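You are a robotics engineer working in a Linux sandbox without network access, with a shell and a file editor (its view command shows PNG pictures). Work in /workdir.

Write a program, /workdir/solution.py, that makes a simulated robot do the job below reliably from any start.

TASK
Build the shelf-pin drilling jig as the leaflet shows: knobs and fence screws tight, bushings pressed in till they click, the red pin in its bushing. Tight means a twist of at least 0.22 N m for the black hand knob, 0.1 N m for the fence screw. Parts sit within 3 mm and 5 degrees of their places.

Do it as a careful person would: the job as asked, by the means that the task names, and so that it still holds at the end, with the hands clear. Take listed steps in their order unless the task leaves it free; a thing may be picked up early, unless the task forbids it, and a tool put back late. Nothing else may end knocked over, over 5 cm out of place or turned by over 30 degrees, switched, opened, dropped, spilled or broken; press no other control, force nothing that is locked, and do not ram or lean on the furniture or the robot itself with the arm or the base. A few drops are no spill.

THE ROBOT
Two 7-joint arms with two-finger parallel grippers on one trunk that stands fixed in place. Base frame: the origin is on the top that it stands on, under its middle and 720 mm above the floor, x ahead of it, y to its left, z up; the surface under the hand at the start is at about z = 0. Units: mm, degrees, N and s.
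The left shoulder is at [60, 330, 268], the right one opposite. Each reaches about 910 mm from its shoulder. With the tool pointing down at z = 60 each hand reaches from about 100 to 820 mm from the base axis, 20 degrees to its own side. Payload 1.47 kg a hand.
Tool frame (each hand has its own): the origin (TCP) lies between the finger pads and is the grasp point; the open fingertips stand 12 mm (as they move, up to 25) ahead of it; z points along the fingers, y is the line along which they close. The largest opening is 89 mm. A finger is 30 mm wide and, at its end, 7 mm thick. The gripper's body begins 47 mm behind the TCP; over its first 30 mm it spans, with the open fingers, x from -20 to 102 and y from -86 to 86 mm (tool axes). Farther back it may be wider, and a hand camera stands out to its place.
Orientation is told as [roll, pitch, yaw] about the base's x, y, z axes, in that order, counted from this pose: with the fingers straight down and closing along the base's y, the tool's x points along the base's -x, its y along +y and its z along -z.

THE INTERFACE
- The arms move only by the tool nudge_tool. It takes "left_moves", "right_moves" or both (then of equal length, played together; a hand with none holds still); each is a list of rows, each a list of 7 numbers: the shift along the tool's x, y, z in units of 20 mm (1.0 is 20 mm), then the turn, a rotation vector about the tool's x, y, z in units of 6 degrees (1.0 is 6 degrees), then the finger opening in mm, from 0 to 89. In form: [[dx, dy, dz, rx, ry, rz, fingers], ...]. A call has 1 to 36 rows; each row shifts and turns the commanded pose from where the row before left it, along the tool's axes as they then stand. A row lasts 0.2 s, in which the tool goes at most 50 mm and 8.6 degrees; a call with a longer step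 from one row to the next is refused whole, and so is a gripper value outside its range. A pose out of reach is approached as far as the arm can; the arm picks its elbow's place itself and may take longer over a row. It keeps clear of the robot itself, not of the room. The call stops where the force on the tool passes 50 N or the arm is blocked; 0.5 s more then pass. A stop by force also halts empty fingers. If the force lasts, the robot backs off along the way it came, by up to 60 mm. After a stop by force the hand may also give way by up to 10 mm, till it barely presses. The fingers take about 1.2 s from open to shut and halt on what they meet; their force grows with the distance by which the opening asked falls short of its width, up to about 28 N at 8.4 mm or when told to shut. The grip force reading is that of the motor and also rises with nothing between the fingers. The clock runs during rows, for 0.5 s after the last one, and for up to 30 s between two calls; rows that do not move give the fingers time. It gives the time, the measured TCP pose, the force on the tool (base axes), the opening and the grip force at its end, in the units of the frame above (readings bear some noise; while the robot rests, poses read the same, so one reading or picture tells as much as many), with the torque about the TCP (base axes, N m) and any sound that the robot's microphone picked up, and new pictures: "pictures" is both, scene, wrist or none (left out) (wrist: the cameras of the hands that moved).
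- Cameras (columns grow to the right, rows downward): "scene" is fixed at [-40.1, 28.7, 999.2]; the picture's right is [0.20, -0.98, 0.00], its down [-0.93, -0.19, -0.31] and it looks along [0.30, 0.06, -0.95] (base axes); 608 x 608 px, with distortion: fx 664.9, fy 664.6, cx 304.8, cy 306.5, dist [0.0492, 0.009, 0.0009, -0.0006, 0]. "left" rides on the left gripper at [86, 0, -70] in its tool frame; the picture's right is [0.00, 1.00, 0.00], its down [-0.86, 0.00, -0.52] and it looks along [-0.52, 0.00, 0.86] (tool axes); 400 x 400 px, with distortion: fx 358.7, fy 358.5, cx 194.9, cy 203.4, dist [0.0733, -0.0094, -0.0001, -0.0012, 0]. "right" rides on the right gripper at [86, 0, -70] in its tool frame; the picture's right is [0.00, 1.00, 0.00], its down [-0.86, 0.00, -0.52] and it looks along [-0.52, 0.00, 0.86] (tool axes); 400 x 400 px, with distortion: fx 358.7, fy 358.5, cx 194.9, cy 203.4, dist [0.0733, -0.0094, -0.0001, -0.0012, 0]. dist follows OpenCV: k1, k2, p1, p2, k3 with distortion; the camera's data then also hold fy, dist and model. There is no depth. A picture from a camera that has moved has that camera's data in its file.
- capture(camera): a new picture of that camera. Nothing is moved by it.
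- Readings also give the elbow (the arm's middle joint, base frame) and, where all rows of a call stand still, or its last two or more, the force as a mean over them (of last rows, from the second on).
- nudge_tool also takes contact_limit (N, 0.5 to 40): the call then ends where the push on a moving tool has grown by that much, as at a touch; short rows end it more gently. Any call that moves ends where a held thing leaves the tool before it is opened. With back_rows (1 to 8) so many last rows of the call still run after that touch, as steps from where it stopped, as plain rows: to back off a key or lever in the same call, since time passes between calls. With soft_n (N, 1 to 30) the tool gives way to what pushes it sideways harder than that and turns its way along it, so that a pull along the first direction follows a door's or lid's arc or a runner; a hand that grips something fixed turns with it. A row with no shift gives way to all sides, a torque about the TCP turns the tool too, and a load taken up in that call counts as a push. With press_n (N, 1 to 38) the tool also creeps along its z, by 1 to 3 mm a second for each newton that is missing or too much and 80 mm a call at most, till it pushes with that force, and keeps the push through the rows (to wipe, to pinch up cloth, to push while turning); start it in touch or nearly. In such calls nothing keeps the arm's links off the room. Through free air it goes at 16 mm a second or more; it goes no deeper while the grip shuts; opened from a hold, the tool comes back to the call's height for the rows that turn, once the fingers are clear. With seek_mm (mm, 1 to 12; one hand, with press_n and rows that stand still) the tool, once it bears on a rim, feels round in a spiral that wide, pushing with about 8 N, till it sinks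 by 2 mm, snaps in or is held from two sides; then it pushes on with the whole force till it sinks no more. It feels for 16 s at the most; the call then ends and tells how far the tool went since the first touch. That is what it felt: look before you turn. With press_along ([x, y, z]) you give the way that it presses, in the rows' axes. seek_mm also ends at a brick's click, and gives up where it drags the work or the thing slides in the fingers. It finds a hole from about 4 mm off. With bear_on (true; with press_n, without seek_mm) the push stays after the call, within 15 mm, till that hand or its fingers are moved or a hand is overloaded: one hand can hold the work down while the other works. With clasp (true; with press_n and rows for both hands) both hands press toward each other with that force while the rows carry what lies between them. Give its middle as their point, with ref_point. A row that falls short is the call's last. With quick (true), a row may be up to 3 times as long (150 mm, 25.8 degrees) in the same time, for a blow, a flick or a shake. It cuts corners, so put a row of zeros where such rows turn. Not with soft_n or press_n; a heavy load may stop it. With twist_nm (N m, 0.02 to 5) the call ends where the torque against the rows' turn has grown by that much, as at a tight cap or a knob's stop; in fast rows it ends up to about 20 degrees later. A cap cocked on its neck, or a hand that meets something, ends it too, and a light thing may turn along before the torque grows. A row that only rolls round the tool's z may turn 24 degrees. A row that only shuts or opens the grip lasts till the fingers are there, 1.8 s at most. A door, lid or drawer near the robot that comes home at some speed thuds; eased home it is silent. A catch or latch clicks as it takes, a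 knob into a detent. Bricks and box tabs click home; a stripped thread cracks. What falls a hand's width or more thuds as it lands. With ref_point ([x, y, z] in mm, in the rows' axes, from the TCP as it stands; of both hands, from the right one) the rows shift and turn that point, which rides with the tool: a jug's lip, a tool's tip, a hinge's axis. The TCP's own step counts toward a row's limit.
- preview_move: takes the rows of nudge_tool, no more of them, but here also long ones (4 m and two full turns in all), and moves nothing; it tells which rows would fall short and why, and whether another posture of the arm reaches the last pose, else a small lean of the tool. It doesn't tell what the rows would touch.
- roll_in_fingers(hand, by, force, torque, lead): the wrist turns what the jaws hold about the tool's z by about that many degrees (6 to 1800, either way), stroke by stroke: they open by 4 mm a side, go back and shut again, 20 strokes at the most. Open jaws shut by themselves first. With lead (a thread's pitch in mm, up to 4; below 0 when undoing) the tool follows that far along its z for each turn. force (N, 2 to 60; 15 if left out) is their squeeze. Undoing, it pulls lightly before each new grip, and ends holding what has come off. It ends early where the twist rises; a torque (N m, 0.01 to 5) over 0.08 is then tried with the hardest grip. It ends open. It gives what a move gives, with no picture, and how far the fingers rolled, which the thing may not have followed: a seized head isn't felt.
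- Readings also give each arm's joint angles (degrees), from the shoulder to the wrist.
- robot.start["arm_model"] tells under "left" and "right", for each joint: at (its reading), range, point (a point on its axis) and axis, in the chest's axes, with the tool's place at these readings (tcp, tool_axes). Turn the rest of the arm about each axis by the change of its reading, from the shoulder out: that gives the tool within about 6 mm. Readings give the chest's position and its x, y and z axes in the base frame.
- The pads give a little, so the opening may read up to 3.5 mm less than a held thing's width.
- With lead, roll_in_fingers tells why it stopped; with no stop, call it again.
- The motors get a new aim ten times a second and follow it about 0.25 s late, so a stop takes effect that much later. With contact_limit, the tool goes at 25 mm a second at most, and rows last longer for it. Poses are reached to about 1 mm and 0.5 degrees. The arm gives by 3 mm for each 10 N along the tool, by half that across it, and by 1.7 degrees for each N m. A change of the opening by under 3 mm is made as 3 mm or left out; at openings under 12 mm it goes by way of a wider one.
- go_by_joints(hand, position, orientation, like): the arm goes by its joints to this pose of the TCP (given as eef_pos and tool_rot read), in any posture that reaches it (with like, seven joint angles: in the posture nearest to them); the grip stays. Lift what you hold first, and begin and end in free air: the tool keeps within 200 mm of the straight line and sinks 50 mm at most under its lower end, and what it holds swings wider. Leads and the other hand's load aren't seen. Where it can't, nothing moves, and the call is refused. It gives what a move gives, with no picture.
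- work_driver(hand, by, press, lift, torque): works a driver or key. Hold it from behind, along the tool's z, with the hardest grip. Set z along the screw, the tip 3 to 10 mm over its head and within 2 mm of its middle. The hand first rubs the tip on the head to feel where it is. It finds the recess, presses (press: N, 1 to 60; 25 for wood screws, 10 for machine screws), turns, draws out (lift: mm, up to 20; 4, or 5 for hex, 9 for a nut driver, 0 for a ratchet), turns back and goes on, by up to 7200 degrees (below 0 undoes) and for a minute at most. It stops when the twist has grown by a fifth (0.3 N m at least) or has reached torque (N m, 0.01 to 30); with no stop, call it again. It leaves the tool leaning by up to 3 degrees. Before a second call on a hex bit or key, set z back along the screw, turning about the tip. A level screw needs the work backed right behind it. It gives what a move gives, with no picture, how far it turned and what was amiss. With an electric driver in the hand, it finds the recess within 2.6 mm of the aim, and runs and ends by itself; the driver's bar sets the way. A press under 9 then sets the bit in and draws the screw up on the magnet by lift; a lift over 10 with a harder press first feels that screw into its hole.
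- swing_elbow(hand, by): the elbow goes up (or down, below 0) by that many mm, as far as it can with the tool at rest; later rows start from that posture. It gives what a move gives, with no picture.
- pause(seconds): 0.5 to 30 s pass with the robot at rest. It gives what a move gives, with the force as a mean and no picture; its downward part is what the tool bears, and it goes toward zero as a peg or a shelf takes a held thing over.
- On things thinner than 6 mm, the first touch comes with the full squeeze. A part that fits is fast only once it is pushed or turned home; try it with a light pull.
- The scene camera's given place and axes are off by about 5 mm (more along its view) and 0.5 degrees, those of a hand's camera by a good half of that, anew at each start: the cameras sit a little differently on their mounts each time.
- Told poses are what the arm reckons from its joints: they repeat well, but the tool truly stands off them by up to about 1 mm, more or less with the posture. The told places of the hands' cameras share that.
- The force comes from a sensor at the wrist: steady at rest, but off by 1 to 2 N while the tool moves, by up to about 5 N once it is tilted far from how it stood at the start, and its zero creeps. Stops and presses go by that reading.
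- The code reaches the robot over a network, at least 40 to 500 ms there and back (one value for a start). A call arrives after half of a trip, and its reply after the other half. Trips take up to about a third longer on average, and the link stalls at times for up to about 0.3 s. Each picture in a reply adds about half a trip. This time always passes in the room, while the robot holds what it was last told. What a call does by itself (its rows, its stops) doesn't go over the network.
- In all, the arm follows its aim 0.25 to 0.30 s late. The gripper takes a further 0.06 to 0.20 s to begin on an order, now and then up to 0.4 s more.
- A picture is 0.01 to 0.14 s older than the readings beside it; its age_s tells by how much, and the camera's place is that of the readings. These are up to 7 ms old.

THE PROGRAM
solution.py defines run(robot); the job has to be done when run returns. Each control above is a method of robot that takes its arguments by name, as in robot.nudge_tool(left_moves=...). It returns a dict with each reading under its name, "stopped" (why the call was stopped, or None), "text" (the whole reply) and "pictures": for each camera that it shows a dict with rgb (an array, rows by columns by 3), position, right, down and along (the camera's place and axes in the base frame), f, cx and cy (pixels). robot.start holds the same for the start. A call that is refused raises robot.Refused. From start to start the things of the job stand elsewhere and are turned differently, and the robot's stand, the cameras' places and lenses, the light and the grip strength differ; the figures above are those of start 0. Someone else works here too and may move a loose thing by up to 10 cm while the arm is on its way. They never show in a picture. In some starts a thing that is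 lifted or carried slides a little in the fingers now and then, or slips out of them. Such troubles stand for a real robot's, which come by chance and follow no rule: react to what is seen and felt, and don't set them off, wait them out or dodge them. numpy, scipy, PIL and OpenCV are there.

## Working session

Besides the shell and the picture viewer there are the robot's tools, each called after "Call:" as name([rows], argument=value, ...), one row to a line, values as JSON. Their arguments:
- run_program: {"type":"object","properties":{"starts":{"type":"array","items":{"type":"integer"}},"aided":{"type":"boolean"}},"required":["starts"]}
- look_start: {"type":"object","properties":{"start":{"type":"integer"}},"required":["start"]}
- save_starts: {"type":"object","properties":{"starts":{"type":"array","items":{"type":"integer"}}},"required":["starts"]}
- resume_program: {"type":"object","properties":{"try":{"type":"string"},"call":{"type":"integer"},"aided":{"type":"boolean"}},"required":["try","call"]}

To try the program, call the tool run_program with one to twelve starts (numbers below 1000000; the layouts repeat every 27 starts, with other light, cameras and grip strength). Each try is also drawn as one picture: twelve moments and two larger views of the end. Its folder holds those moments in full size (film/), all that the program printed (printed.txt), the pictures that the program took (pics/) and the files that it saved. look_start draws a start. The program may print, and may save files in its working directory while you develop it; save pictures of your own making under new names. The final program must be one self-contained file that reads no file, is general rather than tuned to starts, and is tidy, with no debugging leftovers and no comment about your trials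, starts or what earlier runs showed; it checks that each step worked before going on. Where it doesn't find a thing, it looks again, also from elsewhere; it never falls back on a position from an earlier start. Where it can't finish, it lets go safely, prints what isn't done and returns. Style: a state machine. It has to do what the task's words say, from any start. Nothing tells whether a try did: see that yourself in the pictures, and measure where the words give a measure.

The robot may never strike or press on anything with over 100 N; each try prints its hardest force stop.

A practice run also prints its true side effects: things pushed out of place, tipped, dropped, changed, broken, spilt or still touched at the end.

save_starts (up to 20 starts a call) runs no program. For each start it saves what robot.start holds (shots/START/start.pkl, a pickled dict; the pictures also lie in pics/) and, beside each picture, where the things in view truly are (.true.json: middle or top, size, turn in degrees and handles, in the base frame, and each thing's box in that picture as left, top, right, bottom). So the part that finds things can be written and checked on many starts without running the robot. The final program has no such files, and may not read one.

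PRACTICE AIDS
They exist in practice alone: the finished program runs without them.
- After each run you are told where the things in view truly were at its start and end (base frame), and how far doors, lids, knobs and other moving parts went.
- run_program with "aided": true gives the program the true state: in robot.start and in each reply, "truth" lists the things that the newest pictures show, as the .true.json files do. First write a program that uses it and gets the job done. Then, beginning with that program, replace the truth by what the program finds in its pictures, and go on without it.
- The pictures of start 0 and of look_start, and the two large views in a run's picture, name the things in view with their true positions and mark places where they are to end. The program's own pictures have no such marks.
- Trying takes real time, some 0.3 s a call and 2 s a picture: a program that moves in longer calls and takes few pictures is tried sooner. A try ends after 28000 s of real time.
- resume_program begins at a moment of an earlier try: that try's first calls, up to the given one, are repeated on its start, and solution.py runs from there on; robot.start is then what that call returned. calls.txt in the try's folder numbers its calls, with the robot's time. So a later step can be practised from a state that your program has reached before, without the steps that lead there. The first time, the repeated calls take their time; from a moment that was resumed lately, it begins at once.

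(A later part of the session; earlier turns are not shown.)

View /workdir/m2.png

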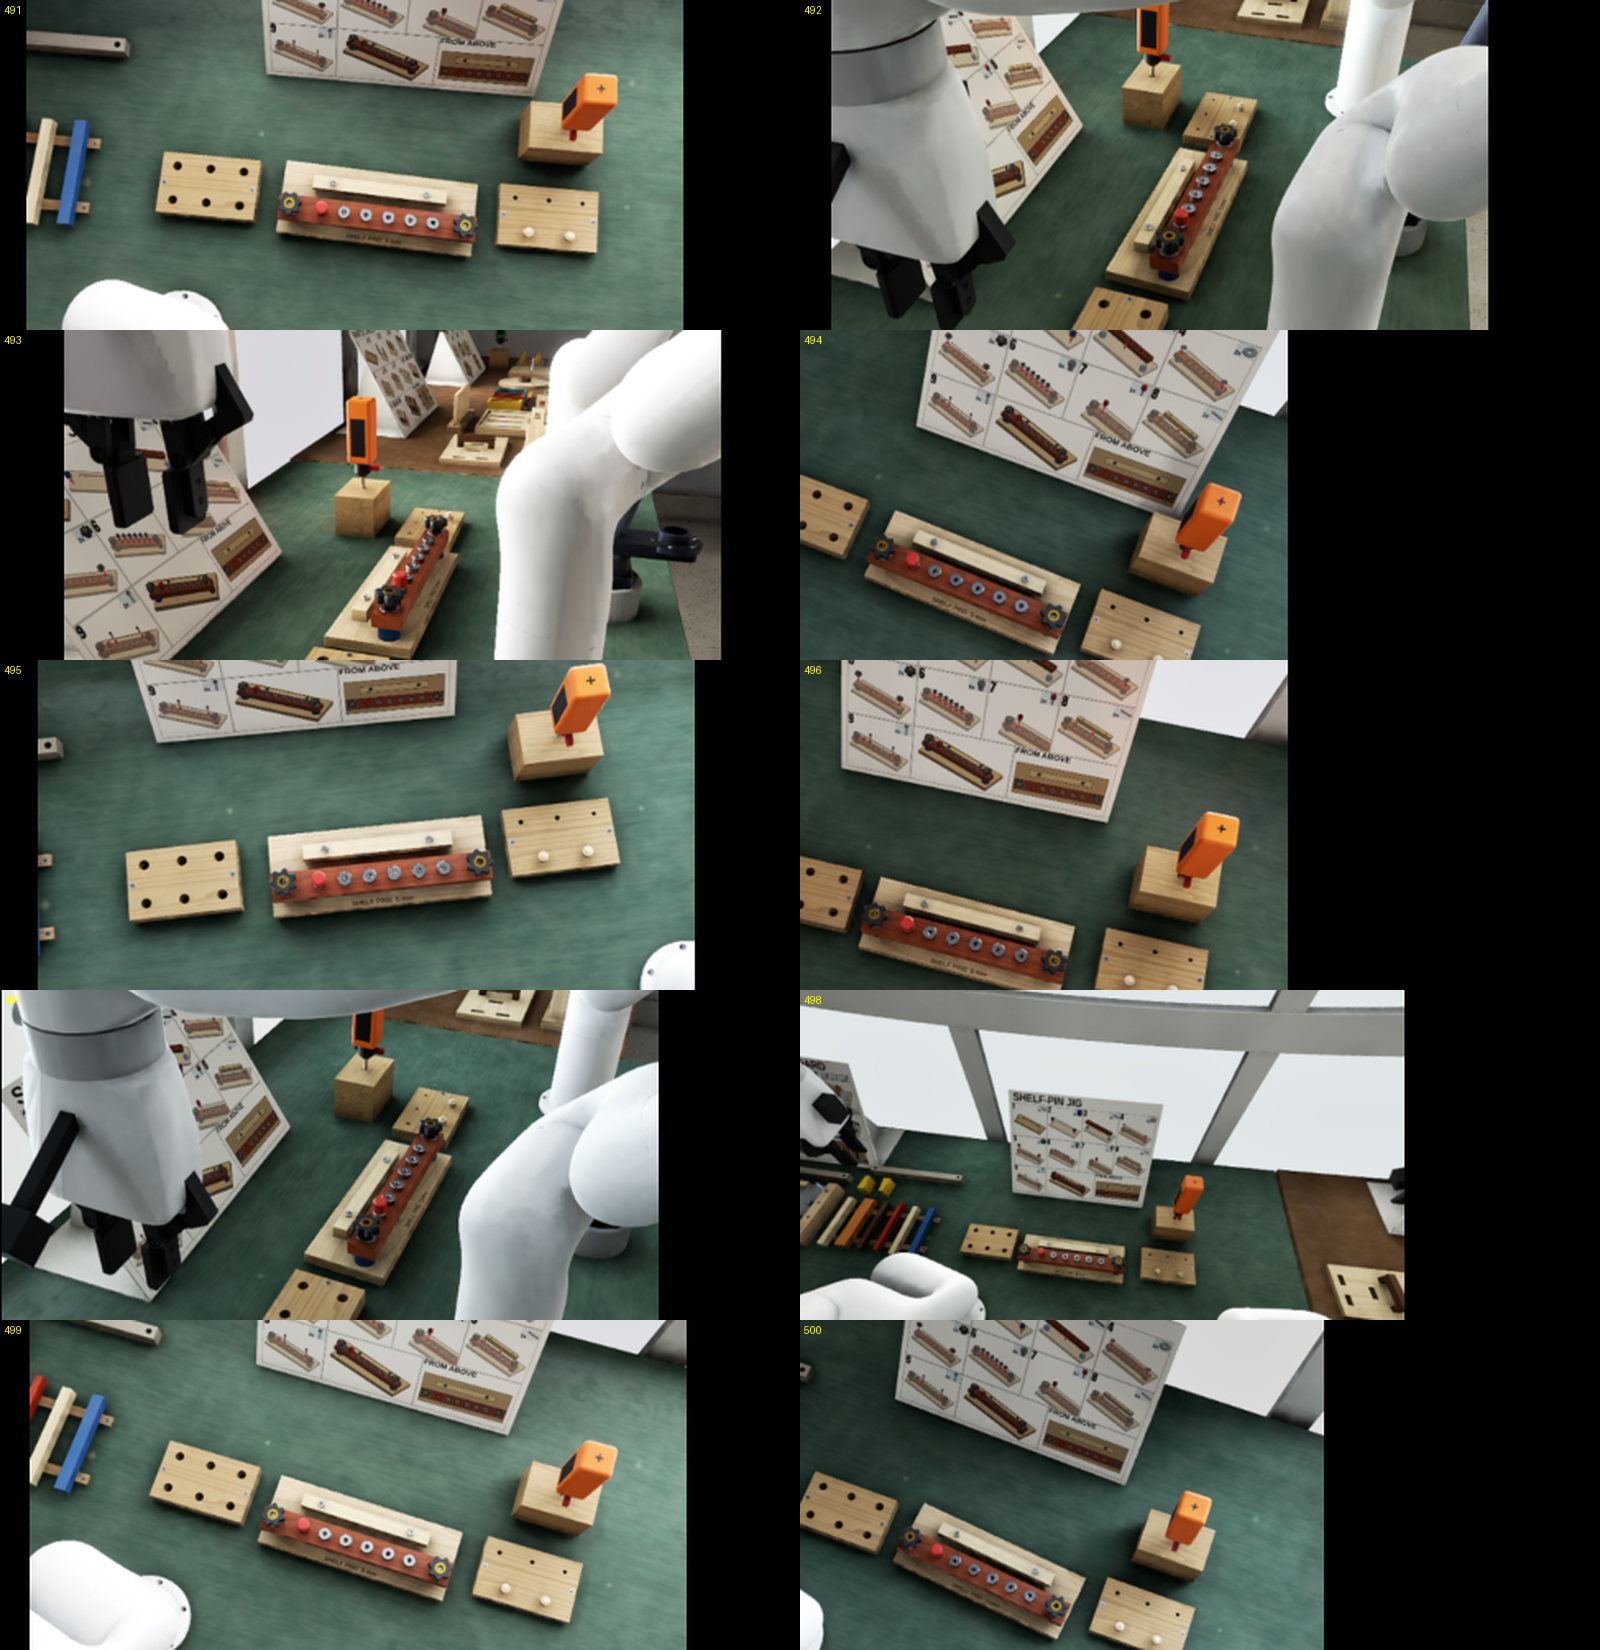

